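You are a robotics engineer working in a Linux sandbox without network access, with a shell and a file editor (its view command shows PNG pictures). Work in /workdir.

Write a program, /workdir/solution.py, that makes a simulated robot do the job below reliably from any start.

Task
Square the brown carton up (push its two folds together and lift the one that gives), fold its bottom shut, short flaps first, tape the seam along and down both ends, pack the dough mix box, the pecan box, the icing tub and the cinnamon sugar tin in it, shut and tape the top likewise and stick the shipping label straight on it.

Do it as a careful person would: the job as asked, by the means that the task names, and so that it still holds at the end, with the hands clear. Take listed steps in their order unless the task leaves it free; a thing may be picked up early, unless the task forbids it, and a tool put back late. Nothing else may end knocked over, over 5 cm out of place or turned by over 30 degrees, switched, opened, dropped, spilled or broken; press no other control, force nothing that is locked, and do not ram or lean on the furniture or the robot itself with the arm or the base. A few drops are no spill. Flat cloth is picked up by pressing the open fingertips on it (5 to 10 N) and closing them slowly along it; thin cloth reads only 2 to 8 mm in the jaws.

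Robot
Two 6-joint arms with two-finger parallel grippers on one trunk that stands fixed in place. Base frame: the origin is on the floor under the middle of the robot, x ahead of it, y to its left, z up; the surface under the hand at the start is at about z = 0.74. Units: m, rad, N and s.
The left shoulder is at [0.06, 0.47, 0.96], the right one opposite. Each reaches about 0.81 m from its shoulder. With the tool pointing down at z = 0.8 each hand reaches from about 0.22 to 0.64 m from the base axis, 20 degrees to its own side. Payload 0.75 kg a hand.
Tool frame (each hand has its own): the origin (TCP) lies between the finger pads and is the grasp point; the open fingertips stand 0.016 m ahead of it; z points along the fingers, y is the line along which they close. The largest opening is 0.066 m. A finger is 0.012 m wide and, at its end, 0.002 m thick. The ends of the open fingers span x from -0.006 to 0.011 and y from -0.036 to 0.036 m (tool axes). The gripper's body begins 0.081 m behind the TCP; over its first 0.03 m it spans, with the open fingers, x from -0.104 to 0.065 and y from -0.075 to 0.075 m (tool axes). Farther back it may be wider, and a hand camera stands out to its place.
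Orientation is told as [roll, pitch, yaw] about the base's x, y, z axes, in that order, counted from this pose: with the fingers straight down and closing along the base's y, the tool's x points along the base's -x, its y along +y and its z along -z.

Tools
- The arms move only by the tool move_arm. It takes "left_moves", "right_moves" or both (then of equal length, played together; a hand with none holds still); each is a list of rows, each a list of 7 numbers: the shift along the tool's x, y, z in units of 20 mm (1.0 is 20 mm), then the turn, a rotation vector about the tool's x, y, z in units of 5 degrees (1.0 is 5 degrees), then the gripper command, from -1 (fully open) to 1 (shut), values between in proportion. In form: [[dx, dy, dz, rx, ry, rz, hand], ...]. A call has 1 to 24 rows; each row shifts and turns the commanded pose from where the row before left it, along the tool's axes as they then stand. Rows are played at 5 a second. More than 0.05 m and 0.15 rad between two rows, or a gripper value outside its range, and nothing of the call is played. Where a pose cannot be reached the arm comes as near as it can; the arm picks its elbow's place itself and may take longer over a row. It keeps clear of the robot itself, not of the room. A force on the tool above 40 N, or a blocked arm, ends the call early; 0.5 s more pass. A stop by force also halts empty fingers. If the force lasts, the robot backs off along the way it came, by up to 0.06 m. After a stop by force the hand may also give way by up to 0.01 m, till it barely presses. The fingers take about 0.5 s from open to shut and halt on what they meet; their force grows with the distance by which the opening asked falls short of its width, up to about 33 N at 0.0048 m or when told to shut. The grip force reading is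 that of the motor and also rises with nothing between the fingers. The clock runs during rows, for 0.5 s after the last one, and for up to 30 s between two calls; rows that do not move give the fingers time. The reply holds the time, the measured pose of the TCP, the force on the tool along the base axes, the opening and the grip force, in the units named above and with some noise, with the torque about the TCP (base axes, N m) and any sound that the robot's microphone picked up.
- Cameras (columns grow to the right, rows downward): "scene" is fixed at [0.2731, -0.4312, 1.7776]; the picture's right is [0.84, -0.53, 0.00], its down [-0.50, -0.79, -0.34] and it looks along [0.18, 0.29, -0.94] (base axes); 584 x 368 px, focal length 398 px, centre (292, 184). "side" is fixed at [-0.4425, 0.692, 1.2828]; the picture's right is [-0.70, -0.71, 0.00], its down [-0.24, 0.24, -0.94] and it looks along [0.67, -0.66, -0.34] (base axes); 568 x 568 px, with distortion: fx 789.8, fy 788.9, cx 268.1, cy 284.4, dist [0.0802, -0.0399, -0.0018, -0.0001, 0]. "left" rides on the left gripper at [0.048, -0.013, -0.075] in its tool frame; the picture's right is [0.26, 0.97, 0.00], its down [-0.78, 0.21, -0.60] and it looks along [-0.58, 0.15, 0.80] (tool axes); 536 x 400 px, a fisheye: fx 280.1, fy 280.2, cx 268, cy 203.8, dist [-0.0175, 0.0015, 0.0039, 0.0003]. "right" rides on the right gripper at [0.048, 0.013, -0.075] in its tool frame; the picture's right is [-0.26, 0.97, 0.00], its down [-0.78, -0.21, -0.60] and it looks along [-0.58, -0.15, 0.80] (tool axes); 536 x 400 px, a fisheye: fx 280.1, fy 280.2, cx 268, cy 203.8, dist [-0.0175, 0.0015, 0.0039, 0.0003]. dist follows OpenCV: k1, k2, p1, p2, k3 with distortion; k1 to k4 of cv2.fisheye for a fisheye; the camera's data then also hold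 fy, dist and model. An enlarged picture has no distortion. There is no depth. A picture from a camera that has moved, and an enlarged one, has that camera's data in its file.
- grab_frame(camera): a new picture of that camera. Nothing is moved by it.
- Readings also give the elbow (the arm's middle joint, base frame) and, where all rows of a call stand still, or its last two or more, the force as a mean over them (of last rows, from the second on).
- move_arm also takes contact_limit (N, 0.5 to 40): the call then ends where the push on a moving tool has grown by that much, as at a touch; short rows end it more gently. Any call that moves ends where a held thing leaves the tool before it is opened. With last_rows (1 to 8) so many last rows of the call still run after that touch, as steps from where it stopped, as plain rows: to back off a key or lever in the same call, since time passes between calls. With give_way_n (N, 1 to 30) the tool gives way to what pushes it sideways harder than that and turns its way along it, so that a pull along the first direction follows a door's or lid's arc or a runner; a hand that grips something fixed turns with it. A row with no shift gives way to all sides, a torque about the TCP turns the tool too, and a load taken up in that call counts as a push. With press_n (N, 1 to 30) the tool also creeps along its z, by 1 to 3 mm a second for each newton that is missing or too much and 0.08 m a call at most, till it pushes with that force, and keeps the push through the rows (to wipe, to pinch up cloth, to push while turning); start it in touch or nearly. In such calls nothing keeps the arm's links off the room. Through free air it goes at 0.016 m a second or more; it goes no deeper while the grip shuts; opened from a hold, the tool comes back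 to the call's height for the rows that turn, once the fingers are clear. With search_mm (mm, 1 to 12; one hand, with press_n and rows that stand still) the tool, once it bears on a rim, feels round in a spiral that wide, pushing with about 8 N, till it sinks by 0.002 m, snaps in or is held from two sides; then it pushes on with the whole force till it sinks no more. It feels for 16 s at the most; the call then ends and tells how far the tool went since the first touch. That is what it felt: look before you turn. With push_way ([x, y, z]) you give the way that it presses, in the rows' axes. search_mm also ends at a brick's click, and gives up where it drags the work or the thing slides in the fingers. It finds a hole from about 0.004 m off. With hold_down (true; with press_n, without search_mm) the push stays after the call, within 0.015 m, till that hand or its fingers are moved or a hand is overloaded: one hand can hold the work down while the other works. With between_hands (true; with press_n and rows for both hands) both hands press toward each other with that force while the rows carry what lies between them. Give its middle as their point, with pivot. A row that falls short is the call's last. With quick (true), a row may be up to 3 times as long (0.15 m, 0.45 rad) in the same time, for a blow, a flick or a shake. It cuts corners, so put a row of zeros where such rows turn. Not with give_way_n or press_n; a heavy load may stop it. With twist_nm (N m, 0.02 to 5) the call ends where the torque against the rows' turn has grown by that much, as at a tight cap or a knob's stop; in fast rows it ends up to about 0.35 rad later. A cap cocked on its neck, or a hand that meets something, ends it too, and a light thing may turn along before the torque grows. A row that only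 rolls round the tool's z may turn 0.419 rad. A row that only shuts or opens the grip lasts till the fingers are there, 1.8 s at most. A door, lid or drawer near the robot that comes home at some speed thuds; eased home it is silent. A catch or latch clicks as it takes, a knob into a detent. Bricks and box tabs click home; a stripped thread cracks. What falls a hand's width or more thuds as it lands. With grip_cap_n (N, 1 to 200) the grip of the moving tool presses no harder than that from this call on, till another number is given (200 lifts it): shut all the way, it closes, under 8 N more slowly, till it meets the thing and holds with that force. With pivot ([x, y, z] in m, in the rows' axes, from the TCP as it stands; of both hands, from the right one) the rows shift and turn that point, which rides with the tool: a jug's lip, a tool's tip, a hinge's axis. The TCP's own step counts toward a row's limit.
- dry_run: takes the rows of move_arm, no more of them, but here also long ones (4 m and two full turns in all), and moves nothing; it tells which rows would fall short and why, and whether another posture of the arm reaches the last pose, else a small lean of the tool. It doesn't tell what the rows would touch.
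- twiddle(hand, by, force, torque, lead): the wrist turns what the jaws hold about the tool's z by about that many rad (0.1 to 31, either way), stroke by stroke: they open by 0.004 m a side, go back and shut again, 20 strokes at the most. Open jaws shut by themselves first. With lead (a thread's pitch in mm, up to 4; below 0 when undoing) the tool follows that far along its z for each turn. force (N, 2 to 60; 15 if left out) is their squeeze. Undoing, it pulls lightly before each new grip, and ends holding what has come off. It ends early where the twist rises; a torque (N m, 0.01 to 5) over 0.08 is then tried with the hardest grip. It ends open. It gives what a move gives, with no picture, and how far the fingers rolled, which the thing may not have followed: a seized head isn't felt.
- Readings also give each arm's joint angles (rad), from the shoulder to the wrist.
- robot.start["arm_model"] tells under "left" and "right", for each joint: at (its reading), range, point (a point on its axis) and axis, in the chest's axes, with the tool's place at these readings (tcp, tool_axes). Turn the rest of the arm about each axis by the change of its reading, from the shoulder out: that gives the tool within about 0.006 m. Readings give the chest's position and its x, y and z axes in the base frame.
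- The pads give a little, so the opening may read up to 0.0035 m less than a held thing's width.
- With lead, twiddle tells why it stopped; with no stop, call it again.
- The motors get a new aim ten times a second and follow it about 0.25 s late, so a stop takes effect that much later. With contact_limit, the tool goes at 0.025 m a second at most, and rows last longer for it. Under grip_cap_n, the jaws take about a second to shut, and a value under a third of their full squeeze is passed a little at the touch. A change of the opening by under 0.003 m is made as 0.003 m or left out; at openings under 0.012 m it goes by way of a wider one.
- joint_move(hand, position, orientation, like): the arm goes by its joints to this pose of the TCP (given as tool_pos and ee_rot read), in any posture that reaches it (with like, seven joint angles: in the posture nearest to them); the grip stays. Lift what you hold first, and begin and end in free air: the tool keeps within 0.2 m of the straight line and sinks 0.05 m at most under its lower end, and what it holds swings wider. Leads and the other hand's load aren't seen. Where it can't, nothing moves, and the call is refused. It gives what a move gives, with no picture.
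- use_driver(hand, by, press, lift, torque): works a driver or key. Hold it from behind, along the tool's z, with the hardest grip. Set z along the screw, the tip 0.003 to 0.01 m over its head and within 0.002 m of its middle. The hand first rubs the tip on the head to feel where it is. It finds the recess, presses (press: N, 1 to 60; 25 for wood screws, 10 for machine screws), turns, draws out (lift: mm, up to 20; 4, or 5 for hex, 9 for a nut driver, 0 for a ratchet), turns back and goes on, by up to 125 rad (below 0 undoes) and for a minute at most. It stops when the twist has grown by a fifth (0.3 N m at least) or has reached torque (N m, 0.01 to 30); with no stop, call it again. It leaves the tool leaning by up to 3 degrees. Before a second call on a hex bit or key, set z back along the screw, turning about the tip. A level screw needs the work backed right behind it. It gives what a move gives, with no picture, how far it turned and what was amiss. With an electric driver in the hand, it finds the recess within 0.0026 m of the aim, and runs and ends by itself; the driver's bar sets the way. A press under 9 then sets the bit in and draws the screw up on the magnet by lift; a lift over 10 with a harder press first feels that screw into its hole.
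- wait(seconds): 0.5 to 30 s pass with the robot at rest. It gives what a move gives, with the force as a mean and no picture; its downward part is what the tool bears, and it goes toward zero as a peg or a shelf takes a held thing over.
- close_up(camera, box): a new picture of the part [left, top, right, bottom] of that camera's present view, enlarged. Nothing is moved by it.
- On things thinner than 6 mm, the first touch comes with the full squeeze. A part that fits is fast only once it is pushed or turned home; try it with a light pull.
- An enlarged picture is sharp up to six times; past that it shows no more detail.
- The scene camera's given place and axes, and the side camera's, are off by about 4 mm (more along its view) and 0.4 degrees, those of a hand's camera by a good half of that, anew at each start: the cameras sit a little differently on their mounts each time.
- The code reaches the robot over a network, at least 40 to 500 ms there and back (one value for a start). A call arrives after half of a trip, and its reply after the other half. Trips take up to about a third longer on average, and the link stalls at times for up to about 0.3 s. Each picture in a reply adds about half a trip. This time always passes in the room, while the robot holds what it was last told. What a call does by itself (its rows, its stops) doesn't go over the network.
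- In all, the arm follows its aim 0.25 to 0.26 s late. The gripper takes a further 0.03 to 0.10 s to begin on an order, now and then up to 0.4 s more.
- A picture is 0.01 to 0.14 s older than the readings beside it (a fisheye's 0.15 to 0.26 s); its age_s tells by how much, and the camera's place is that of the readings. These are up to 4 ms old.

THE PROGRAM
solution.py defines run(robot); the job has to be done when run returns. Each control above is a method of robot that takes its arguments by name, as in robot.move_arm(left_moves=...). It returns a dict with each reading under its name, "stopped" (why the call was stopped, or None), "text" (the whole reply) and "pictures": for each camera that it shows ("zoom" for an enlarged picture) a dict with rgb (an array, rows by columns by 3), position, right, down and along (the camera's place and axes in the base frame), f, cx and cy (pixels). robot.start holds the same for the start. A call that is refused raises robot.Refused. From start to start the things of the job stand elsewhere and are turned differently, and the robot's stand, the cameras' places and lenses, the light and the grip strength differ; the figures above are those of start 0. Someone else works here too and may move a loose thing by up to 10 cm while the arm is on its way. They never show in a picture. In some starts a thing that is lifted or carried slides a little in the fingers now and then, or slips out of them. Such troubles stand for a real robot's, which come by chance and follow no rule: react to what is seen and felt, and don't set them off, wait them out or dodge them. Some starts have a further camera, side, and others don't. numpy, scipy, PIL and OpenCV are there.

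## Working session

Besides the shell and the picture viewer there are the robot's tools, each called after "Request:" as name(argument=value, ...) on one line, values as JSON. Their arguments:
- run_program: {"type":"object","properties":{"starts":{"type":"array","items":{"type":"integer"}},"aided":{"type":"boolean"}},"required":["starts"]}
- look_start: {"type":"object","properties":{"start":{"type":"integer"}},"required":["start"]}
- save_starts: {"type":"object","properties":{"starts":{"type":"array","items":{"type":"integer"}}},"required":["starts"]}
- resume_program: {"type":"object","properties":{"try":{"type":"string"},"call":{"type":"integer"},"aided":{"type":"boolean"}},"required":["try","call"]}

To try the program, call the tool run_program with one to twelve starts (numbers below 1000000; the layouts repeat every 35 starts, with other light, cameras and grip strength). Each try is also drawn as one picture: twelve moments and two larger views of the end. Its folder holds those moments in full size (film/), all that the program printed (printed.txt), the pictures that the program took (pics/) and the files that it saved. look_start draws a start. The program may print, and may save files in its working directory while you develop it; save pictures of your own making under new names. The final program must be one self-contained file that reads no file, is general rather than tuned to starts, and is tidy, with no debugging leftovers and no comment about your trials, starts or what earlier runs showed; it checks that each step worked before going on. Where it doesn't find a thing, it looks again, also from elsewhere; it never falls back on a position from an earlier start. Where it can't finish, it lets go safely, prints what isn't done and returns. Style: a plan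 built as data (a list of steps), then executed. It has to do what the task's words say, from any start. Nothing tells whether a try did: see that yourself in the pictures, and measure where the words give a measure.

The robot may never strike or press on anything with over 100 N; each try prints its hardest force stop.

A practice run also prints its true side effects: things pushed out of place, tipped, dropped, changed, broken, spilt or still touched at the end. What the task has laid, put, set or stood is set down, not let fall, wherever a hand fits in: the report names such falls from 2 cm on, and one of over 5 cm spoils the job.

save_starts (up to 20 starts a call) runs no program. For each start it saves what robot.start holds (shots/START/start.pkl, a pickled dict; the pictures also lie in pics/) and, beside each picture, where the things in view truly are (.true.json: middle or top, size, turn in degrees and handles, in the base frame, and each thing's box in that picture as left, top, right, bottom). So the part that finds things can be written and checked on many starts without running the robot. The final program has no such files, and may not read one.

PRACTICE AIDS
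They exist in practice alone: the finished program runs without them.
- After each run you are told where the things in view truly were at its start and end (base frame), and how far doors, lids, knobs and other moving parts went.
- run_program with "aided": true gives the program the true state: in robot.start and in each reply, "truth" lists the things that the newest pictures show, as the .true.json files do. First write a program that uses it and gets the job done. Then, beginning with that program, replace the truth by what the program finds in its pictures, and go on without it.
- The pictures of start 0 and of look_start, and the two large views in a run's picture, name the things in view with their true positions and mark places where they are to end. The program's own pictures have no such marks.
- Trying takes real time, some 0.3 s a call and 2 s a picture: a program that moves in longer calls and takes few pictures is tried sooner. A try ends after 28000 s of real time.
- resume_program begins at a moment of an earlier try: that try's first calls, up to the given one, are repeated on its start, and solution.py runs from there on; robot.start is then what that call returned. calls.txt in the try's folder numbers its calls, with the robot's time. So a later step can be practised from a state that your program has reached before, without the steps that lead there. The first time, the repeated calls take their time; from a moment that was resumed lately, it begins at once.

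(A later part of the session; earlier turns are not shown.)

```bash
cd /workdir; cat src/e3_eyes.py src/e2_fit.py
```

```text
BOARD, DECK = TABLE + 0.005, 0.833
LENS, GAZE = vec(0.048, 0, -0.075), vec(-0.27, 0, 0.96)
SURVEY_SPOTS = (0.43, -0.3), (0.43, 0.12), (0.75, -0.1)


class Thing:
    """A rigid thing: its size, where it may be, the blocks that fill it, and the colours and blocks that it is known by."""

    def __init__(self, name, size, colours, grounds, blocks=None, shown=None, signs=(), headings=(-30, 0, 30), limits=(0.3, 0.42)):
        self.name, self.size, self.colours, self.grounds = name, vec(*size), colours, grounds
        self.signs, self.headings, (self.least, self.most) = signs, headings, limits
        self.round = size[0] == size[1]
        self.blocks = blocks or [Block(size[2] / 2 * UP, size, drum=self.round)]
        self.shown = shown or self.blocks


class Good(Thing):
    """A thing to be packed, with its weight, its waiting place on the robot's deck and its berth in the carton."""

    def __init__(self, name, size, colour, weight, waiting, berth, shown=None):
        grounds = (BOARD, ((0.2, 0.6), (-0.1, 0.48))), (DECK, ((-0.12, 0.17), (-0.2, 0.2)))
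        super().__init__(name, size, (colour,), grounds, shown=shown, headings=(0,) if size[0] == size[1] else (-60, 0, 60))
        self.weight, self.waiting, self.berth = weight, vec(*waiting, DECK), berth


GOODS = (Good('dough mix box', (0.11, 0.052, 0.068), 'yellow', 2, (0.09, -0.06), (-0.045, -0.037)),
         Good('pecan box', (0.09, 0.046, 0.052), 'green', 1, (-0.04, 0.06), (0.05, 0.04)),
         Good('icing tub', (0.054, 0.054, 0.058), 'blue', 1, (0.09, 0.06), (0.058, -0.037),
              [Block(0.054 * UP, (0.055, 0.055, 0.008), drum=True)]),
         Good('cinnamon sugar tin', (0.046, 0.046, 0.07), 'red', 1, (-0.04, -0.06), (-0.055, 0.04)))
FLAT = Thing('carton', (0.281, 0.41, 0.012), ('card',), [(TABLE, ((0.25, 0.65), (-0.5, 0.05)))],
             [Block(0.006 * UP, (0.281, 0.402, 0.011)), Block(0.006 * UP, (WALL, 0.411, 0.011))])
FEEDER = Thing('label feeder', (0.118, 0.12, 0.075), ('black',), [(TABLE, ((0.42, 0.75), (-0.12, 0.35)))],
               [Block(0.0375 * UP, (0.118, 0.12, 0.075)), Block((-0.026, 0, 0.075), (0.114, 0.076, 0))], signs=(1, -1), limits=(0.5, 0.25))
GUN_BLOCKS = [Block((0.0365, 0.008, 0.029), (0.11, 0.11, 0.05), drum=True), Block((-0.087, -0.017, 0.029), (0.132, 0.02, 0.034)),
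              Block((0.125, -0.04, 0.029), (0.07, 0.05, 0.058))]
GUN = Thing('tape gun', (0.31, 0.13, 0.058), ('orange', 'red'), [(TABLE, ((0.3, 0.7), (-0.85, -0.3))), (TABLE, ((0.2, 0.7), (-0.45, 0.15)))],
            GUN_BLOCKS, GUN_BLOCKS[:2], headings=range(-180, 180, 30), limits=(0.42, 0.42))


def around(point, radius):
    return [(value - radius, value + radius) for value in point[:2]]


def locate(thing, views, level, region, known=None):
    """The foot and the heading of a thing on a level, within x and y limits or where it was known to be; None if it isn't seen."""
    def tried(foot, headings):
        crops = [Crop(view, values, vec(*foot[:2], height), 0.8 * reach) for view, values in zip(views, evidences)]
        steps = 0.08 * reach, 0.08 * reach, 10 * (not thing.round)
        return fit(crops, laid(thing.shown, level), [(*foot[:2], a) for a in headings], steps, thing.signs)

    height, reach = level + 0.8 * thing.size[2], np.linalg.norm(thing.size)
    evidences = [evidence(view, thing.colours) for view in views]
    fits = [tried(spot(views, thing.colours, height, 0.58 * thing.size[:2].min(), 0.032 * (-1 in thing.signs), region), thing.headings)]
    if known and known[0][2] == level:
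        fits.append(tried(known[0], known[1:]))
    x, seen, gainsaid, _ = max(fits, key=lambda result: result[1] - 2 * result[2])
    if seen < 0.6 or gainsaid > 0.25: log('  ', thing.name, x, '%.2f %.2f' % (seen, gainsaid))
    return (vec(*x[:2], level), x[2]) if seen > thing.least and gainsaid < thing.most else None


def reading_direction(view, middle, guess):
    """The heading, near a guess, that runs square to the printed lines of a white sheet round a point."""
    grid = np.stack(np.meshgrid(*[np.arange(-0.06, 0.06, 0.0004)] * 2, 0), -1)[:, :, 0]
    uv = view.project(middle + grid).astype(np.float32)
    grey = cv2.remap(view.rgb[..., 1], uv, None, cv2.INTER_CUBIC)
    paper = cv2.morphologyEx(cv2.remap(view.masks['pale'].astype(np.uint8), uv, None, cv2.INTER_NEAREST), cv2.MORPH_CLOSE, np.ones((13, 13)))
    ink = cv2.morphologyEx(grey, cv2.MORPH_BLACKHAT, np.ones((13, 13))) * cv2.erode(paper, np.ones((5, 5)))

    def sharpness(facing):
        rows = cv2.warpAffine(ink.astype(np.float32), cv2.getRotationMatrix2D((150, 150), facing, 1), ink.shape).sum(0)
        return np.sum((rows[3:] - rows[:-3]) ** 2)

    return max(guess + np.arange(-25, 25, 0.25), key=sharpness)


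def fit_sleeve(crops, prior):
    def sleeve(x, y, facing, angle):
        return Sleeve((x, y), facing, np.clip(angle, 1, 140), prior.beyond)

    guesses = [(*prior.at(along)[:2], prior.facing, angle) for along in (0, -0.06, 0.06) for angle in (90, 45, 5)]
    x, *shares = fit(crops, lambda *x: [wall.corners() for wall in sleeve(*x).walls()], guesses, (0.02, 0.02, 8, 10))
    return sleeve(*x), *shares


def fit_carton(crops, prior):
    def carton(x, y, facing, *angles):
        return Carton((x, y, prior.c[2]), facing, np.clip(angles, -90, 95))

    def shape(shear, *numbers):
        box = carton(*numbers)
        skew = np.eye(3) + np.tan(shear * DEG) * np.outer(box.v, box.u)
        return [(block.corners() - box.c) @ skew + box.c for block in box.walls() + box.flaps()]

    guesses = [(0, *prior.c[:2], prior.facing + turned, *prior.angles.values()) for turned in (0, -20, 20)]
    guesses.append((0, *prior.c[:2], prior.facing, 30, 30, 30, 30))
    x, *shares = fit(crops, shape, guesses, (4, 0.02, 0.02, 8, 16, 16, 16, 16), pull=vec(8, 0, 0, 0, 8, 8, 8, 8))
    return carton(*x[1:]), *shares


class Eyes:
    """Finds the things of the job, and keeps the arms' picture of the room up to date."""

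    def __init__(self, arms):
        self.arms, self.room, self.cameras = arms, arms.room, Cameras(arms)
        self.places, self.edge, self.views, self.labelled = {}, None, [], False

    def park(self, *hands):
        for hand in hands:
            self.arms.travel(hand, PARK)

    def survey(self):
        """Look at the table from several postures, learn how far hands and cameras are from their readings, and take stock."""
        arms, cameras = self.arms, self.cameras
        self.room['unknown'] = [Block((0.45, 0, 0.79), (0.7, 1.6, 0.12)), Block((0.8, 0, 0.95), (0.36, 1.6, 0.6))]
        self.park(*arms.hands)
        shots = [cameras.shoot('scene', vec(x, y, TABLE), 0.2) for x, y in SURVEY_SPOTS]
        for hand in arms.hands:
            for q in SURVEY:
                arms.travel(hand, q)
                shots.append(cameras.shoot(hand.name))
            self.park(hand)
        shots.append(cameras.shoot('right'))
        self.shots = shots
        if not cameras.calibrate(shots):
            raise Unfinished('the pictures do not agree with each other')
        views = [cameras.develop(shot) for shot in shots]
        grid, pale = votes(views, ('pale', 'card'), TABLE, ((0.15, 0.45), (-0.6, 0.4)))
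        self.edge = grid[0, 3 + np.argmax(pale.mean(0)[6:] - pale.mean(0)[:-6]), 0]
        self.furnish()
        for thing in (FLAT, GUN, FEEDER, *GOODS):
            self.find(thing, arms.right if thing in (FLAT, GUN) else arms.left, *thing.grounds, views=views)
        self.note_board()
        del self.room['unknown']

    def note_board(self):
        middle = np.mean([self.places[good.name][0] for good in GOODS], axis=0)
        self.room['board'] = [Block(-0.003 * UP, (0.21, 0.16, 0.005)).moved(middle, self.places[GOODS[0].name][1] - 3)]

    def furnish(self):
        """Put the table into the room, and keep the arms from its far part, where the leaflet stands."""
        self.room['table'] = [Block((self.edge + 0.5, 0, TABLE - 0.1), (1.02, 3, 0.2))]
        self.room['leaflet'] = [Block((self.edge + 0.62, 0, 0.85), (0.4, 1.6, 0.9), turn(vec(0, 1, 0), 20))]

    def peek(self, hand, point, distance, sides):
        """A picture of a point by a hand's camera, from the first of some sides that the arm can look from."""
        def path(side, lean, more):
            R = frame(leaning(heading(side), lean), x=heading(side))
            return [holding(point, R, OPEN, offset=LENS + (distance + more) * GAZE)]

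        self.arms.enter(self.arms.choose(hand, path, choices(sides, (35, 50, 20, 65), (0, 0.05, -0.05)), gap=0.04))
        return self.cameras.look(hand.name)

    def find(self, thing, hand, *grounds, views=None):
        """Locate a thing on the first of some grounds that shows it; where none does, a hand looks from elsewhere."""
        for side in (None, 180, 180 - 50 * hand.side, 180 + 50 * hand.side):
            for level, region in grounds:
                middle, radius = vec(*np.mean(region, axis=1), level), np.ptp(region, axis=1).max() / 2 + thing.size.max() / 2
                try:
                    near = self.cameras.look(hand.name) if side is None and not views else side and self.peek(
                        hand, middle, 0.32, (side, side + 25, side - 25, 90 * hand.side))
                except Unfinished:
                    continue
                pictures = [near, self.cameras.look('scene', middle, radius)] if near else views
                found = locate(thing, pictures, level, region, self.places.get(thing.name))
                if found:
                    return self.note(thing, *found)
        raise Unfinished('the %s is not to be seen' % thing.name)

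    def note(self, thing, foot, facing):
        self.places[thing.name] = foot, facing
        self.room[thing.name] = [block.moved(foot, facing) for block in thing.blocks]
        return foot, facing

    def again(self, thing, hand):
        """Locate a thing where it was last seen, or else anywhere that it may have got to."""
        foot = self.places[thing.name][0]
        return self.find(thing, hand, (foot[2], around(foot, 0.12)), *thing.grounds)

    def watch(self, point, radius, free):
        """Pictures of a point from above and by both hands; those that are free look from their own sides."""
        self.park(*free)
        views = self.views = [self.cameras.look('scene', point, radius)]
        for hand in self.arms.hands:
            if hand in free and not len(hand.load):
                with contextlib.suppress(Unfinished):
                    views.append(self.peek(hand, point, 0.46, hand.side * vec(130, 115, 145)))
            elif np.linalg.norm(hand.p + hand.R @ LENS - point) > 0.24 and not len(hand.load):
                views.append(self.cameras.look(hand.name))
        crops = [Crop(view, evidence(view, ('card', 'orange')), point, 1.1 * radius) for view in views]
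        for crop in crops:
            before_brown = (crop.ground[..., 0] < self.edge) | (crop.ground[..., 1] > 0.2)
            crop.values[before_brown & (crop.values > 0)] = 0
        return crops, views

    def carton(self, free, *priors):
        """The carton seen anew, lying or standing, as the one of some earlier states that suits the pictures best."""
        crops, views = self.watch(np.mean([prior.middle() for prior in priors], axis=0), max(prior.RADIUS for prior in priors), free)
        fits = [(fit_sleeve if isinstance(prior, Sleeve) else fit_carton)(crops, prior) for prior in priors]
        found, seen, gainsaid, missed = min(fits, key=lambda result: 2 * result[2] + result[3])
        for f in fits: keep(type(f[0]).__name__, views, np.r_[f[0].c[:2], f[0].facing, f[0].angle if isinstance(f[0], Sleeve) else list(f[0].angles.values())], *f[1:])
        if any(not hand.weight for hand in free) and (seen < 0.3 or gainsaid > (0.3 if self.labelled else 0.15) or missed > 0.36):
            raise Unfinished('the carton is not to be seen as it should be')
        return found

    def taped(self, box):
        """Whether the last look at the carton showed tape all along its seam."""
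        grid = np.array([[box.at(along, across, 0.004) for across in np.linspace(-0.01, 0.01, 9)] for along in np.linspace(-0.11, 0.11, 23)])
        orange = np.array([cv2.remap(view.masks['orange'].astype(np.float32), view.project(grid).astype(np.float32), None,
                                     cv2.INTER_LINEAR).mean(1) for view in self.views])
        log('   seam', *(''.join('%d' % (9 * v) for v in row) for row in orange))
        return np.mean(orange.max(0) > 0.5) > 0.9

    def label(self, box, edge, droop):
        """The middle of the label's near end and its heading, as it lies on the carton or droops over it; None if it isn't there."""
        def shape(x, y, facing, droop):
            ahead, aside = heading(facing), 0.039 * heading(facing + 90)
            bends = np.cumsum([vec(x, y, edge[2])] + [0.0385 * leaning(-ahead, 90 - part * droop) for part in (0.75, 1, 1.1)], axis=0)
            return [np.array([a - aside, a + aside, b - aside, b + aside]) for a, b in zip(bends, bends[1:])]

        middle = np.concatenate(shape(*edge[:2], box.facing - 90, droop)).mean(0)
        view = self.cameras.look('scene', middle, 0.15)
        facing = reading_direction(view, middle, box.facing - 90)
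        crop = Crop(view, view.masks['pale'].astype(np.float32) - (view.masks['card'] | view.masks['orange']), middle, 0.1)
        before_carton = crop.cover([box.c + (CUBE * (HALF_WIDE - 0.005, HALF_LONG - 0.005, WALL / 2) - WALL / 2 * UP) @ box.R.T])
        crop.values = np.minimum(crop.values, before_carton)
        x, seen, gainsaid, _ = fit([crop], shape, [(*edge[:2], facing, droop)], (0.008, 0.008, 0, droop / 8), pull=vec(3e4, 3e4, 0, 20))
        keep('label', [view], x, seen, gainsaid)
        return (vec(*x[:2], edge[2]), facing) if seen > 0.2 and gainsaid < 0.15 else None


# The limits of each colour's hue and depth, and how much bright light washes it out.
HUES = {'card': (-72, -42, 0.18, 0.56, 0), 'orange': (-68, -32, 0.56, 3, 0), 'yellow': (-110, -70, 0.45, 3, 0),
        'red': (-32, 15, 0.35, 3, 1), 'green': (-175, -122, 0.22, 3, 2), 'blue': (122, 168, 0.38, 3, 2)}
CROP, PITCH = 256, 0.005


class Palette:
    """Sorts the pixels of one camera by colour, measured against the grey of the table."""

    def __init__(self, views):
        rgb = np.concatenate([view.rgb[::3, ::3].reshape(-1, 3) for view in views])
        rgb = rgb[(rgb[:, 1] > np.median(rgb[:, 1])) & (rgb.max(1) < 250)]
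        self.grey = np.zeros(2)
        for near in (0.2, 0.12, 0.06):
            tint = self.tint(rgb)
            neutral = np.linalg.norm(tint, axis=-1) < near
            self.grey += np.median(tint[neutral], axis=0)
        self.level = np.median(rgb[neutral, 1])
        brightest = np.max([view.rgb.max(-1) for view in views], axis=0)
        self.blind = cv2.dilate((brightest < 0.6 * self.level).astype(np.uint8), np.ones((9, 9))) > 0

    def tint(self, rgb):
        logs = np.log(rgb + 8.0)
        return logs[..., ::2] - logs[..., 1:2] - self.grey

    def sort(self, rgb):
        rgb = cv2.GaussianBlur(rgb.astype(np.float32), (0, 0), 0.7)
        tint, light = self.tint(rgb), rgb.max(-1) / self.level
        hue, depth = np.arctan2(tint[..., 1], tint[..., 0]) / DEG, np.linalg.norm(tint, axis=-1)
        masks = {name: (hue > first) & (hue < last) & (depth * light.clip(1) ** wash > low) & (depth < high) & (light > 0.17)
                 for name, (first, last, low, high, wash) in HUES.items()}
        plain = ~np.any(list(masks.values()), axis=0)
        masks.update(card=masks['card'] & (light > 0.42), pale=plain & (light > 0.68), black=plain & (light < 0.5),
                     plain=plain, glare=(rgb.max(-1) > 232) | (light > 1.15) & (depth > 0.12))
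        return masks


def evidence(view, colours):
    """For each pixel: 1 where it has one of the colours, -1 where bare ground shows, 0 where something may be in front."""
    masks, glossy = view.masks, not {'card', 'black'} & set(colours)
    wanted = np.any([masks[name] for name in colours], axis=0)
    bare = (masks['pale'] | masks['plain'] & view.fish) & ~masks['glare'] if glossy else masks['pale']
    return wanted.astype(np.float32) - (bare & ~wanted)


class Crop:
    """The evidence of one picture round a point, as a pinhole camera that is aimed there would see it."""

    def __init__(self, view, values, point, radius):
        self.p, self.R = view.p, frame(point - view.p, x=view.R[:, 0])
        self.f = CROP / 2 * np.linalg.norm(point - view.p) / radius
        xy = (np.stack(np.meshgrid(*[np.arange(CROP)] * 2), -1) - CROP / 2) / self.f
        uv = view.project(self.p + np.dstack([xy, np.ones((CROP, CROP))]) @ self.R.T).astype(np.float32)
        self.values = cv2.remap(values, uv, None, cv2.INTER_LINEAR)
        self.ground = view.on_level(uv, TABLE)

    def cover(self, parts, signs=()):
        """The pixels that convex parts cover, each with the sign of the last part there (1 unless given)."""
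        mask = np.zeros((CROP, CROP), np.float32)
        seen = (np.concatenate(parts) - self.p) @ self.R
        uv = (16 * (seen[:, :2] / np.maximum(seen[:, 2:], 0.02) * self.f + CROP / 2)).astype(np.int32)
        first = 0
        for part, sign in itertools.zip_longest(parts, signs, fillvalue=1):
            cv2.fillConvexPoly(mask, cv2.convexHull(uv[first:first + len(part)]), sign, shift=4)
            first += len(part)
        return mask


def fit(crops, shape, guesses, steps, signs=(), pull=0):
    """The numbers for which a shape covers the most evidence, and three shares that tell how well it does.

    These are what the best picture bears out, what all of them gainsay, and the evidence that the shape leaves out.
    A pull keeps numbers that the pictures don't tell at the first guess.
    """
    def merit(x):
        parts = shape(*x)
        return sum(np.vdot(crop.cover(parts, signs), crop.values) for crop in crops) - np.sum(pull * np.abs(x - guesses[0]))

    def climb(x, scales):
        best = merit(x)
        for scale in scales:
            for _ in range(12):
                before = best
                for step in scale * np.vstack([np.diag(steps), -np.diag(steps)]):
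                    tried = merit(x + step)
                    if tried > best:
                        x, best = x + step, tried
                if best == before:
                    break
        return x

    x = climb(max((climb(vec(*guess), (1, 0.5, 0.25)) for guess in guesses), key=merit), (0.12, 0.06, 0.03))
    covers = [crop.cover(shape(*x), signs) for crop in crops]
    covered = [(crop.values * cover)[cover != 0] for crop, cover in zip(crops, covers)]
    every = np.concatenate(covered)
    return (x, max((part > 0.5).sum() / max(1, len(part)) for part in covered), (every < -0.5).sum() / max(1, np.abs(every).sum()),
            1 - (every > 0.5).sum() / max(1, sum((crop.values > 0.5).sum() for crop in crops)))


def votes(views, colours, z, region):
    """A grid of places on a level, within x and y limits, and how much the pictures speak for some colours there."""
    grid = np.stack(np.meshgrid(*(np.arange(*limits, PITCH) for limits in region), z), -1)[:, :, 0]
    return grid, sum(cv2.remap(evidence(view, colours), view.project(grid).astype(np.float32), None, cv2.INTER_LINEAR).clip(-0.3)
                     for view in views)


def spot(views, colours, z, radius, hole, region):
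    """The place on a level where the pictures show the most of some colours, in a ring or a disc."""
    grid, counts = votes(views, colours, z, [(low - radius, high + radius) for low, high in region])
    n = int(radius / PITCH)
    r = PITCH * np.hypot(*np.mgrid[-n:n + 1, -n:n + 1])
    score = cv2.filter2D(counts, -1, np.where(r < hole, -3.0, r < radius))[n:-n, n:-n]
    return grid[n:-n, n:-n].reshape(-1, 3)[cv2.GaussianBlur(score, (0, 0), 1 + n / 4).argmax()]


def laid(blocks, z):
    """The shape of a rigid thing on a level: its parts for a place and a heading."""
    parts = [block.corners() for block in blocks]

    def shape(x, y, facing):
        R = np.array([heading(facing), heading(facing + 90), UP])
        return [part @ R + (x, y, z) for part in parts]
    return shape
```

```bash
cd /workdir; cat tmp/t_lab2.py; ls runs/134_start231 | head -50; ls runs/134_start231/pics | tail -30; cat tmp/off.py | head -80
```

```text
import os,glob,sys
os.chdir('/workdir/tmp'); exec(open('sol_off.py').read()); R=[]
def keep(tag,v,x,*r): R[:]=r
last=None
for f in sorted(glob.glob('../runs/1[23]*/view_*_label.pk')):
    D=thaw(open(f,'rb').read()); v=D['views'][0]; x=D['x']; T=D['true']; t=T.get('shipping label'); b=D['box']; d=os.path.dirname(f)
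    if d!=last:
        try: n,Jb=thaw(open(d+'/state_01.pk','rb').read())
        except Exception: continue
    v.masks=Jb.eyes.cameras.palettes['scene'].sort(v.rgb); Jb.eyes.cameras.look=lambda *a:v
    if x[3]: p=round((x[3]-11)/5)*5; edge=b.at(0.1*np.cos((p+11)*DEG)-0.057,-0.041,0.1*np.sin((p+11)*DEG)+0.031)-0.014*leaning(b.u,90-p)
    else: p=-11; edge=b.at(0.057,-0.041,0.005)
    r=Eyes.label(Jb.eyes,b,edge,p+11); tc=(np.array(t['centre'])-b.c)@b.R*1000
    print(('\n'+d[8:] if d!=last else ' '),'[%s old%+.0f new%s s%.2f g%.2f v%s/%.0f]'%('h' if x[3] else 'L',x[2]-90-t['yaw'],r and '%+.1f'%(r[1]-90-t['yaw']),*R,r and '%.0f'%(((r[0]+0.05*heading(r[1])-b.c)@b.v)*1000),tc[0]),end=''); last=d
cal.pkl
calls.txt
film
film.png
log.txt
pics
printed.txt
solution.py
state_01.pk
state_02.pk
state_03.pk
state_04.pk
state_05.pk
state_06.pk
state_07.pk
state_08.pk
state_09.pk
state_10.pk
state_11.pk
state_12.pk
state_13.pk
state_14.pk
state_15.pk
state_16.pk
state_17.pk
state_18.pk
state_19.pk
state_20.pk
state_21.pk
state_22.pk
view_0192_Sleeve.pk
view_0201_Sleeve.pk
view_0255_Sleeve.pk
view_0263_Sleeve.pk
view_0289_Carton.pk
view_0289_Sleeve.pk
view_0297_Carton.pk
view_0313_Carton.pk
view_0348_Carton.pk
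view_0457_Carton.pk
view_0467_Carton.pk
view_0488_Carton.pk
view_0500_Carton.pk
view_0522_Carton.pk
view_0522_Sleeve.pk
view_0530_Sleeve.pk
view_0555_Carton.pk
view_0555_Sleeve.pk
view_0563_Carton.pk
view_0585_Carton.pk
945_left.json
945_left.png
948_right.json
948_right.png
953_left.json
953_left.png
954_zoom.json
954_zoom.png
960_zoom.json
960_zoom.png
966_zoom.json
966_zoom.png
968_right.json
968_right.png
973_zoom.json
973_zoom.png
975_zoom.json
975_zoom.png
977_zoom.json
977_zoom.png
979_zoom.json
979_zoom.png
981_zoom.json
981_zoom.png
989_zoom.json
989_zoom.png
994_left.json
994_left.png
997_right.json
997_right.png
# offline kinematic run over layouts:  [S='[..]'] [V=1] python3 tmp/off.py 'statements'   (J has the layout's inventory)
import sys,pickle,os,time
os.chdir('/workdir/tmp'); open('log.txt','w').close()
exec(open(os.environ.get('SOL','../solution.py')).read())
VERB=int(os.environ.get('V',0)); OUT=[]
def log(*a):
    if VERB: print(*a)
    elif a and str(a[0]).startswith('   ') and os.environ.get('WHY'): OUT.append('\n'+' '.join(map(str,a)))
def see(*a,**k): pass
tell=see
if os.environ.get("GOAL"): log=lambda *a: OUT.append(" ".join(map(str,a))) if "goal" in str(a[0]) else None
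def note(tag,*ways): OUT.append(tag+' '+','.join('%s%.1f'%(short(w.option),w.merit) for w in ways))
APART=[9,'']
def put(h,pose,q):
    h.goal,h.goal_q,h.p,h.R,h.q=pose,q,pose.p,pose.R,q; h.width=max(0,(1-pose.grip)*0.033)
def play(A,paths,**o):
    A.heard+=' rip'
    for k in range(len(next(iter(paths.values())))):
        for h,P in paths.items():
            q,room=h.chain.nearest(P[k].p,P[k].R,h.q)
            if room<0.02 or abs(q[4])<0.12 or np.abs(q-h.q).max()>0.7: OUT.append('!%s room%.2f q%s'%(h.name[0],room,np.round(q/DEG).astype(int)))
            put(h,P[k],q)
        (a,ra),(b,rb)=(balls(h,h.q,h.width) for h in A.hands)
        d=(np.linalg.norm(a[:,None]-b,axis=-1)-ra[:,None]-rb).min()
        if d<APART[0]: APART[:]=d,' '.join('%s:%d'%(f.name,f.lineno) for f in traceback.extract_stack()[2:5])
def jump(A,h,q):
    p,R,_,_=h.chain.forward(q); put(h,Pose(p,R,h.goal.grip),q); return True
def feel(A,h,w,m,*a,**k):
    d=min(m*0.42,max(0,tip(h)[2]-TABLE)) if w[2]<0 else m*0.42
    A.go(h,h.goal.but(w*d)); return d
_rip=Job.go
Arms.play=play; Arms.jump=jump; Arms.take=lambda A,r:None; Arms.wait=lambda *a:None; Arms.feel=feel
class Rb:
    start=pickle.load(open('../shots/24/start.pkl','rb'))
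    def wait(**k): pass
Cameras.look=lambda *a,**k:None
def watch(E,point,radius,free):
    E.park(*free)
    for h in free: E.peek(h,point,0.46,h.side*vec(130,115,145))
Eyes.watch=watch; Job.check_grip=lambda *a:None
def carton(E,free,*priors): E.watch(priors[0].middle(),0.3,free); return copy.copy(priors[0])
Eyes.carton=carton; Eyes.taped=lambda *a:True; Eyes.label=lambda E,e,f,d:(e,f)
def find(E,thing,*a,**k): return E.note(thing,*E.places[thing.name])
Eyes.find=find
def squared():
    J.unfold(); J.box.angle=92; J.park(*J.arms.hands); J.room['carton']=J.box.walls(); OUT.clear(); APART[:]=9,''
def stood(h=0.937,a=(0,0,0,0),d=(0,0,0)): J.model(Carton(vec(*J.place,h)+(*d[:2],0),FACING+d[2],a))
INV=pickle.load(open('inv.pkl','rb'))
for s in eval(os.environ.get('S','range(35)')):
    OUT.clear(); APART[:]=9,''; t=time.time(); J=Job(Rb); E=J.eyes; E.places=dict(INV[s]); E.edge=max(E.places.pop('edge'),E.places['carton'][0][0]-0.21)
    E.places.setdefault('tape gun',None); E.places['tape gun']=E.places['tape gun'] or (vec(0.5,-0.7,TABLE),0)
    E.furnish(); J.park(*J.arms.hands)
    for th in (FLAT,GUN,FEEDER,*GOODS): E.find(th)
    E.note_board(); foot,facing=E.places["carton"]; J.box=Sleeve(foot+0.085*heading(facing+90),facing,2); J.place=eval(os.environ.get('PL','np.clip(E.edge+0.015+0.1,0.39,0.46),-0.184'))
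    if not os.environ.get('GOODS'):
        for g in GOODS: E.note(g,g.waiting,60)
    try: exec(sys.argv[1])
    except Unfinished as e: OUT.append('UNF '+str(e))
    print(s,' '.join(OUT)[:int(os.environ.get('W',300))],'|%.0f %s %.0fs'%(APART[0]*1000,APART[1],time.time()-t))
```

```bash
cd /workdir; cat src/c_room.py src/b_arms.py
```

```text
TABLE = 0.74
FINGER_BALLS = np.array([(0, 1, 15, 1), (9, 1, 15, 1), (-1, 4, 2, 4), (9, 4, 2, 4), (-4, 7, -12, 7), (9, 7, -12, 7),
                         (-8, 10, -28, 10), (10, 10, -28, 10), (-11, 13, -45, 13), (11, 13, -45, 13),
                         (-11, 13, -66, 13), (11, 13, -66, 13)]) / 1000
BODY_BALLS = np.array([(x, y, -90, 14) for x in (-17, 17) for y in (-62, -37, -12, 12, 37, 62)]
                      + [(52, 17, -82, 17), (-90, 0, -118, 28), (-55, 0, -120, 22)]
                      + [(0, 0, z, 38) for z in (-130, -165, -200)]) / 1000
CUBE = np.array(list(itertools.product((-1, 1), repeat=3)))
DRUM = np.array([heading(angle) + end * UP for angle in range(0, 360, 20) for end in (-1, 1)])
BRACKET, BODY = 6 + 13, 6 + len(BODY_BALLS)


class Block:
    """A piece of the room: a box, or a drum that stands in that box."""

    def __init__(self, centre, size, R=np.eye(3), drum=False):
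        self.centre, self.half, self.R, self.drum = np.array(centre, float), np.array(size, float) / 2, R, drum

    def moved(self, foot, facing):
        return Block(foot + turn(UP, facing) @ self.centre, 2 * self.half, turn(UP, facing) @ self.R, self.drum)

    def corners(self):
        return self.centre + ((DRUM if self.drum else CUBE) * self.half) @ self.R.T

    def distance(self, points):
        d = (points - self.centre) @ self.R
        if self.drum:
            d[..., 0], d[..., 1] = np.hypot(d[..., 0], d[..., 1]), 0
        d = np.abs(d) - self.half
        return np.linalg.norm(np.maximum(d, 0), axis=-1) + np.minimum(d.max(-1), 0)


def balls(hand, q, width):
    """Centres and radii of balls that fill the forearm, the hand's body, the fingers and the load, in this order."""
    p, R, wrist, elbow = hand.chain.forward(q)
    own = np.vstack([BODY_BALLS * vec(1, -hand.side, 1, 1), FINGER_BALLS, FINGER_BALLS * vec(1, -1, 1, 1), hand.load])
    spread = np.repeat((0, 0.5, -0.5, 0), (len(BODY_BALLS), len(FINGER_BALLS), len(FINGER_BALLS), len(hand.load)))
    places = own[:, :3] + np.multiply.outer(np.multiply.outer(width, spread), (0, 1, 0))
    along = np.linspace(0.15, 1, 6)[:, None]
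    centres = np.concatenate([wrist[..., None, :] + along * (elbow - wrist)[..., None, :],
                              p[..., None, :] + places @ np.swapaxes(R, -1, -2)], -2)
    return centres, np.concatenate([np.full(6, 0.04), own[:, 3]])


def route(free, start, goal, low, high, detour):
    """Postures that lead from start to goal by free straight legs, found by growing two trees."""
    chance = np.random.default_rng(detour)
    trees = [[start]], [[goal]]
    found = [start, goal] if not detour and free(start, goal) else None
    for k in range(1500):
        if found:
            break
        mine, others = trees[k % 2], trees[1 - k % 2]
        aim = np.clip(start + (goal - start) * chance.random() + chance.normal(0, 0.25 + k / 600, 6), low, high)
        base = min(mine, key=lambda way: np.abs(way[-1] - aim).sum())
        aim = base[-1] + (aim - base[-1]) * chance.uniform(0.3, 1)
        if abs(aim[4]) > 0.15 and free(base[-1], aim):
            mine.append(base + [aim])
            meet = min(others, key=lambda way: np.abs(way[-1] - aim).sum())
            if free(aim, meet[-1]):
                found = (mine[-1] + meet[::-1])[::1 - 2 * (k % 2)]
    if not found:
        return None
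    way, k = [], 0
    while k < len(found) - 1:
        k = next(j for j in range(len(found) - 1, k, -1) if j == k + 1 or not detour and free(found[k], found[j]))
        way.append(found[k])
    return way


class Way:
    """Poses of one hand that it can go through, with the choice that gave them, their joint angles and openings."""

    def __init__(self, hand, option, poses, q, widths, merit):
        self.hand, self.option, self.poses, self.q, self.widths, self.merit = hand, option, poses, q, widths, merit


class Mover(Arms):
    """Arms that know the room: they pick ways that they can follow, and travel around things."""

    def __init__(self, robot):
        super().__init__(robot)
        self.room = {'table': [Block((0.7, 0, TABLE - 0.1), (1.1, 3, 0.2))],
                     'stand': [Block((-0.13, 0, 0.73), (0.6, 1.5, 0.2))],
                     'mast': [Block((-0.2, 0, 1.3), (0.11, 0.11, 1), drum=True)]}
        self.refused = []

    def other(self, hand):
        return self.left if hand is self.right else self.right

    def gaps(self, hand, q, width, touch=(), ignore=()):
        """The least gap to the room; the fingers and the load may meet what is to be touched."""
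        centres, radii = balls(hand, q, width)
        base = Block(hand.chain.shoulder - 0.05 * UP, (0.16, 0.16, 0.24))
        bracket = np.linalg.norm(centres[..., :6, :] - centres[..., BRACKET:BRACKET + 1, :], axis=-1).min(-1)
        gaps = [(base.distance(centres[..., 6:, :]) - radii[6:]).min(-1), 2 * (bracket - 0.066)]
        for name, blocks in self.room.items():
            n = BODY if name in touch else None
            gaps += [(b.distance(centres[..., :n, :]) - radii[:n]).min(-1) for b in blocks if name not in ignore]
        return np.min(gaps, axis=0)

    def ways(self, hand, make, options, touch=(), ignore=(), width=0.0, gap=0.02):
        """The ways that the hand can follow, best first. Each option is a cost followed by arguments for make."""
        if not options:
            return []
        paths = [make(*option[1:]) for option in options]
        p, R = (np.array([[getattr(pose, k) for pose in path] for path in paths]) for k in 'pR')
        widths = np.maximum(width, 0.033 * (1 - np.array([[pose.grip for pose in path] for path in paths])))
        found = []
        for flipped in (False, True):
            q, room = hand.chain.inverse(p.reshape(-1, 3), R.reshape(-1, 3, 3), flipped)
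            q, room = q.reshape(len(paths), -1, 6), room.reshape(len(paths), -1)
            ease = np.minimum(room - 0.07, np.abs(q[..., 4]) - 0.2).min(1) / 0.2
            smooth = np.abs(np.diff(q, axis=1)).max((1, 2), initial=0) < 1.0
            for k in np.flatnonzero((ease > 0) & smooth):
                clear = self.gaps(hand, q[k], widths[k], touch, ignore).min() / gap
                cost = options[k][0] + 0.02 * np.abs(q[k, 0] - hand.q).max() + 0.3 * flipped
                cost += sum(np.abs(q[k, 0] - posture).max() < 0.2 for posture in self.refused)
                if clear > 0:
                    merit = min(ease[k], 1) + min(clear, 1) - cost
                    found.append(Way(hand, options[k][1:], paths[k], q[k], widths[k], merit))
        return sorted(found, key=lambda way: -way.merit)

    def choose(self, hand, make, options, **rules):
        found = self.ways(hand, make, options, **rules)
        if not found:
            raise Unfinished('the %s hand has no free way within its reach' % hand.name)
        return found[0]

    def pair(self, lefts, rights):
        """The best two ways that the hands can go side by side."""
        def merit(ways):
            (a, ra), (b, rb) = (balls(way.hand, way.q, way.widths) for way in ways)
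            apart = (np.linalg.norm(a[:, :, None] - b[:, None], axis=-1) - ra[:, None] - rb).min()
            return ways[0].merit + ways[1].merit + min(apart / 0.015, 2) if apart > 0 else -np.inf

        best = max(itertools.product(lefts[:8], rights[:8]), key=merit, default=None)
        if best is None or merit(best) == -np.inf:
            raise Unfinished('the hands have no free way side by side')
        return best

    def legs(self, hand, goal, ignore, detour):
        """Postures that lead to a goal, clear of the room and of the other arm."""
        other = self.other(hand)
        there, sizes = balls(other, other.q, other.width)

        def gaps(q):
            centres, radii = balls(hand, q, hand.width)
            apart = np.linalg.norm(centres[..., None, :] - there, axis=-1) - radii[:, None] - sizes
            return np.minimum(self.gaps(hand, q, hand.width, ignore=ignore), apart.min((-1, -2)) - 0.01)

        ends = np.array([hand.q, goal])
        at_ends = gaps(ends) - 0.004

        def free(a, b):
            q = np.linspace(a, b, 3 + int(np.abs(b - a) @ vec(20, 20, 15, 8, 8, 6)))
            needed = (at_ends + 0.04 * np.abs(q[:, None] - ends)[..., :3].max(-1)).min(-1)
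            return np.all(gaps(q) > np.minimum(needed, 0.035))

        way = route(free, hand.q, goal, hand.chain.low + 0.1, hand.chain.high - 0.1, detour)
        if way is None:
            raise Unfinished('the %s arm finds no free route' % hand.name)
        strides = (1 + detour) * vec(0.6, 0.6, 0.6, 0.3, 0.3, 0.2)
        stops = [q for a, b in zip([hand.q] + way, way) for q in np.linspace(a, b, 2 + int(np.abs(b - a) @ strides))[1:]]
        return [q for q in stops[:-1] if abs(q[4]) > 0.12] + stops[-1:]

    def travel(self, hand, goal, ignore=()):
        """Go to a posture by the joints; where the robot refuses a leg, take another route."""
        for detour in range(5):
            if all(self.jump(hand, q) for q in self.legs(hand, goal, ignore, detour)):
                return
        self.refused.append(goal)
        raise Unfinished('the %s arm refuses every route' % hand.name)

    def enter(self, *ways):
        """Take up the first pose of each way."""
        for way in ways:
            if way.poses[0].grip != way.hand.goal.grip:
                self.grip(way.hand, way.poses[0].grip)
            self.travel(way.hand, way.q[0])
class Unfinished(Exception):
    """A step could not be completed."""


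OPEN, SHUT = -1.0, 1.0
NO_PUSH, NO_LOAD = np.zeros(3), np.zeros((0, 4))
TIP = vec(0.004, 0, 0.016)
STIFFNESS = vec(68, 900, 900, 100, 400, 40)
MOST_GIVE, MOST_TWIST = 0.068, 0.114
STICTION = vec(2, 0, 7, 4, 4.5, 2.5) / 1000, vec(0, 27, 0, 0, 0, 0) / 1000
SAG = vec(0, 4, 7, 0, 0, 0) / 1000, vec(0, 30, 0, 0, 0, 0) / 1000


def jaw(width):
    """The gripper command for an opening."""
    return float(np.clip(1 - 2 * width / 0.066, -1, 1))


class Pose:
    """A wanted place and axes of a tool, with its grip (None: as it is) and the force it is to exert."""

    def __init__(self, p, R, grip=None, push=NO_PUSH):
        self.p, self.R, self.grip, self.push = np.array(p, float), np.array(R, float), grip, np.array(push, float)

    def but(self, shift=0.0, **changes):
        return Pose(**{**vars(self), 'p': self.p + shift, **changes})

    def toward(self, other, part):
        return Pose(self.p + (other.p - self.p) * part, self.R @ rotmat(rotvec(self.R.T @ other.R) * part),
                    self.grip if other.grip is None else other.grip, self.push + (other.push - self.push) * part)


def holding(point, R, grip=None, push=NO_PUSH, offset=TIP):
    """The pose that brings the fingertips, or another point given in the tool's frame, to a point of the room."""
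    return Pose(point - R @ offset, R, grip, push)


class Hand:
    """One arm: its readings, the pose it is meant to have, and the command that makes up for its soft joints."""

    def __init__(self, name, start):
        self.name, self.side = name, 1 if name == 'left' else -1
        self.carry()
        self.nominal = self.chain = Chain(start['arm_model'][name], np.array(start['chest position']))
        self.read(start)
        self.goal, self.goal_q = Pose(self.p, self.R, OPEN), self.q
        self.aim_p, self.aim_R = self.p, TOOL_DOWN
        self.way, self.trim = np.zeros(6), np.zeros(6)

    def carry(self, load=NO_LOAD, weight=0, point=(0, 0, 0)):
        """Tell what is held: balls that fill it, its weight and the point that does its work, in the tool's frame."""
        self.load, self.weight, self.point = load, weight, vec(*point)

    def working(self):
        return self.p + self.R @ self.point

    def lag(self):
        """How far the working point is behind its wanted place."""
        return self.goal.p + self.goal.R @ self.point - self.working()

    def read(self, reply):
        n = self.name
        R = Rotation.from_euler('xyz', reply[n + '_ee_rot']).as_matrix() @ TOOL_DOWN
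        self.q = self.nominal.nearest(reply[n + '_tool_pos'], R, np.array(reply[n + '_joint angles'])[JOINTS])[0]
        self.p, self.R = self.chain.forward(self.q)[:2]
        self.width = reply[n + '_gripper_width']

    def halted(self):
        self.aim_p, self.aim_R = self.nominal.forward(self.q)[:2]
        self.goal, self.goal_q = Pose(self.p, self.R, self.goal.grip), self.q

    def most(self, point, force):
        """How many times a force can be exerted at a point, before the soft first joint has to be sent too far beyond it."""
        arm = (point - self.chain.shoulder) * (1, 1, 0)
        return STIFFNESS[0] * min(MOST_TWIST, MOST_GIVE / np.linalg.norm(arm)) / max(1e-3, abs(np.cross(arm, force)[2]))

    def command(self, pose, q):
        """The joint angles to ask for, so that the arm comes to rest in a pose."""
        change = q - self.goal_q
        self.way = np.clip(self.way + change / 0.002, -1, 1)
        self.trim = self.trim * np.exp(-np.abs(change).max() / 0.5)
        self.goal, self.goal_q = pose, q
        strain = self.chain.torques(q, pose.push * min(1, self.most(pose.p, pose.push)), self.point)
        if self.weight:
            strain += self.chain.torques(q, self.weight * UP, self.load[:, :3].mean(0))
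        strain /= STIFFNESS
        out = np.linalg.norm((pose.p - 0.15 * pose.R[:, 2] - self.chain.shoulder)[:2])
        return q + (STICTION[0] + STICTION[1] * out) * self.way - SAG[0] - SAG[1] * out + self.trim + strain

    def row(self, pose):
        """The row of move_arm that leads on to a pose."""
        p, R, _, _ = self.nominal.forward(self.command(pose, self.chain.nearest(pose.p, pose.R, self.goal_q)[0]))
        shift, twist = self.aim_R.T @ (p - self.aim_p), rotvec(self.aim_R.T @ R)
        part = 1 / max(1, np.linalg.norm(shift) / 0.049, np.linalg.norm(twist) / 0.148)
        self.aim_p, self.aim_R = self.aim_p + self.aim_R @ shift * part, self.aim_R @ rotmat(twist * part)
        return [float(v) for v in (*shift * part / 0.02, *twist * part / (5 * DEG), pose.grip)]

    def correct(self):
        """Take the present lag of the joints into the next commands."""
        lag = self.goal_q - self.q
        self.way = np.where(np.abs(lag) > 0.002, np.sign(lag), self.way)
        self.trim = np.clip(self.trim + lag, -0.06, 0.06)


class Arms:
    """Moves the hands through poses given in the base frame."""

    def __init__(self, robot):
        self.robot = robot
        self.left, self.right = self.hands = Hand('left', robot.start), Hand('right', robot.start)
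        self.reply, self.heard = robot.start, ''

    def take(self, reply):
        self.reply = reply
        self.heard += ' '.join(line for line in reply['text'].split('\n') if line.startswith('heard'))
        for hand in self.hands:
            hand.read(reply)
        return reply['stopped'] or ('out of reach' if 'out of reach' in reply['text'] else None)

    def play(self, paths, **options):
        """Play equally long lists of poses, one pose a row. Returns why it was stopped, if it was."""
        for first in range(0, len(next(iter(paths.values()))), 24):
            rows = {hand.name + '_moves': [hand.row(pose) for pose in path[first:first + 24]]
                    for hand, path in paths.items()}
            stopped = self.take(self.robot.move_arm(**rows, **options))
            if stopped:
                for hand in self.hands:
                    hand.halted()
                return stopped
        return None

    def jump(self, hand, q):
        """Go to a posture by the joints. Tells whether the robot found a way."""
        before = copy.copy(hand)
        q = hand.command(Pose(*hand.chain.forward(q)[:2], hand.goal.grip), q)
        hand.aim_p, hand.aim_R, _, _ = hand.nominal.forward(q)
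        angles = Rotation.from_matrix(hand.aim_R @ TOOL_DOWN.T).as_euler('xyz')
        try:
            stopped = self.take(self.robot.joint_move(hand=hand.name, position=hand.aim_p.tolist(),
                                                      orientation=angles.tolist(), like=np.insert(q, 2, 0).tolist()))
        except self.robot.Refused:
            vars(hand).update(vars(before))
            return False
        if stopped:
            for each in self.hands:
                each.halted()
            raise Unfinished('the %s arm was stopped on its way: %s' % (hand.name, stopped))
        return True

    def move(self, left=None, right=None, step=0.03, spin=6.0, **options):
        """Go through waypoints on straight lines; both hands pass theirs together."""
        ways = {h: (w if isinstance(w, list) else [w]) for h, w in zip(self.hands, (left, right)) if w is not None}
        paths = {h: [h.goal] for h in ways}
        for k in range(max(len(w) for w in ways.values())):
            legs = {h: (paths[h][-1], w[min(k, len(w) - 1)]) for h, w in ways.items()}
            n = int(np.ceil(max(max(1, np.linalg.norm(b.p - a.p) / step, np.linalg.norm(b.push - a.push) / 4,
                                    np.linalg.norm(rotvec(a.R.T @ b.R)) / (spin * DEG)) for a, b in legs.values())))
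            for h, (a, b) in legs.items():
                paths[h] += [a.toward(b, i / n) for i in range(1, n + 1)]
        return self.play({h: path[1:] for h, path in paths.items()}, **options)

    def go(self, hand, way, **options):
        return self.move(**{hand.name: way}, **options)

    def settle(self, *hands, within=0.002):
        """Bring hands that are in free air onto their poses."""
        for _ in range(3):
            off = [h for h in hands if np.linalg.norm(h.lag()) > within]
            if not off:
                return
            for hand in off:
                hand.correct()
            self.play({h: [h.goal] for h in off})

    def feel(self, hand, way, most):
        """Creep along a direction till the hand comes no farther. Returns how far it got, or None."""
        give = (hand.chain.torques(hand.q, way, hand.point) ** 2 / STIFFNESS).sum()
        stride, margin = np.clip(8 * give, 0.0015, 0.004), np.clip(6 * give, 0.001, 0.0028)
        first, lag = hand.goal, []
        for gone in np.arange(stride, most + stride, stride):
            if self.go(hand, first.but(way * gone)):
                return (hand.p - first.p) @ way
            lag.append(hand.lag() @ way)
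            if lag[-1] - min(lag) > margin:
                gone -= lag[-1] - min(lag)
                self.go(hand, first.but(way * gone))
                return gone
        return None

    def grip(self, hand, value, **options):
        return self.play({hand: [hand.goal.but(grip=value)] * 2}, **options)

    def wait(self, seconds):
        self.take(self.robot.wait(seconds=seconds))
```

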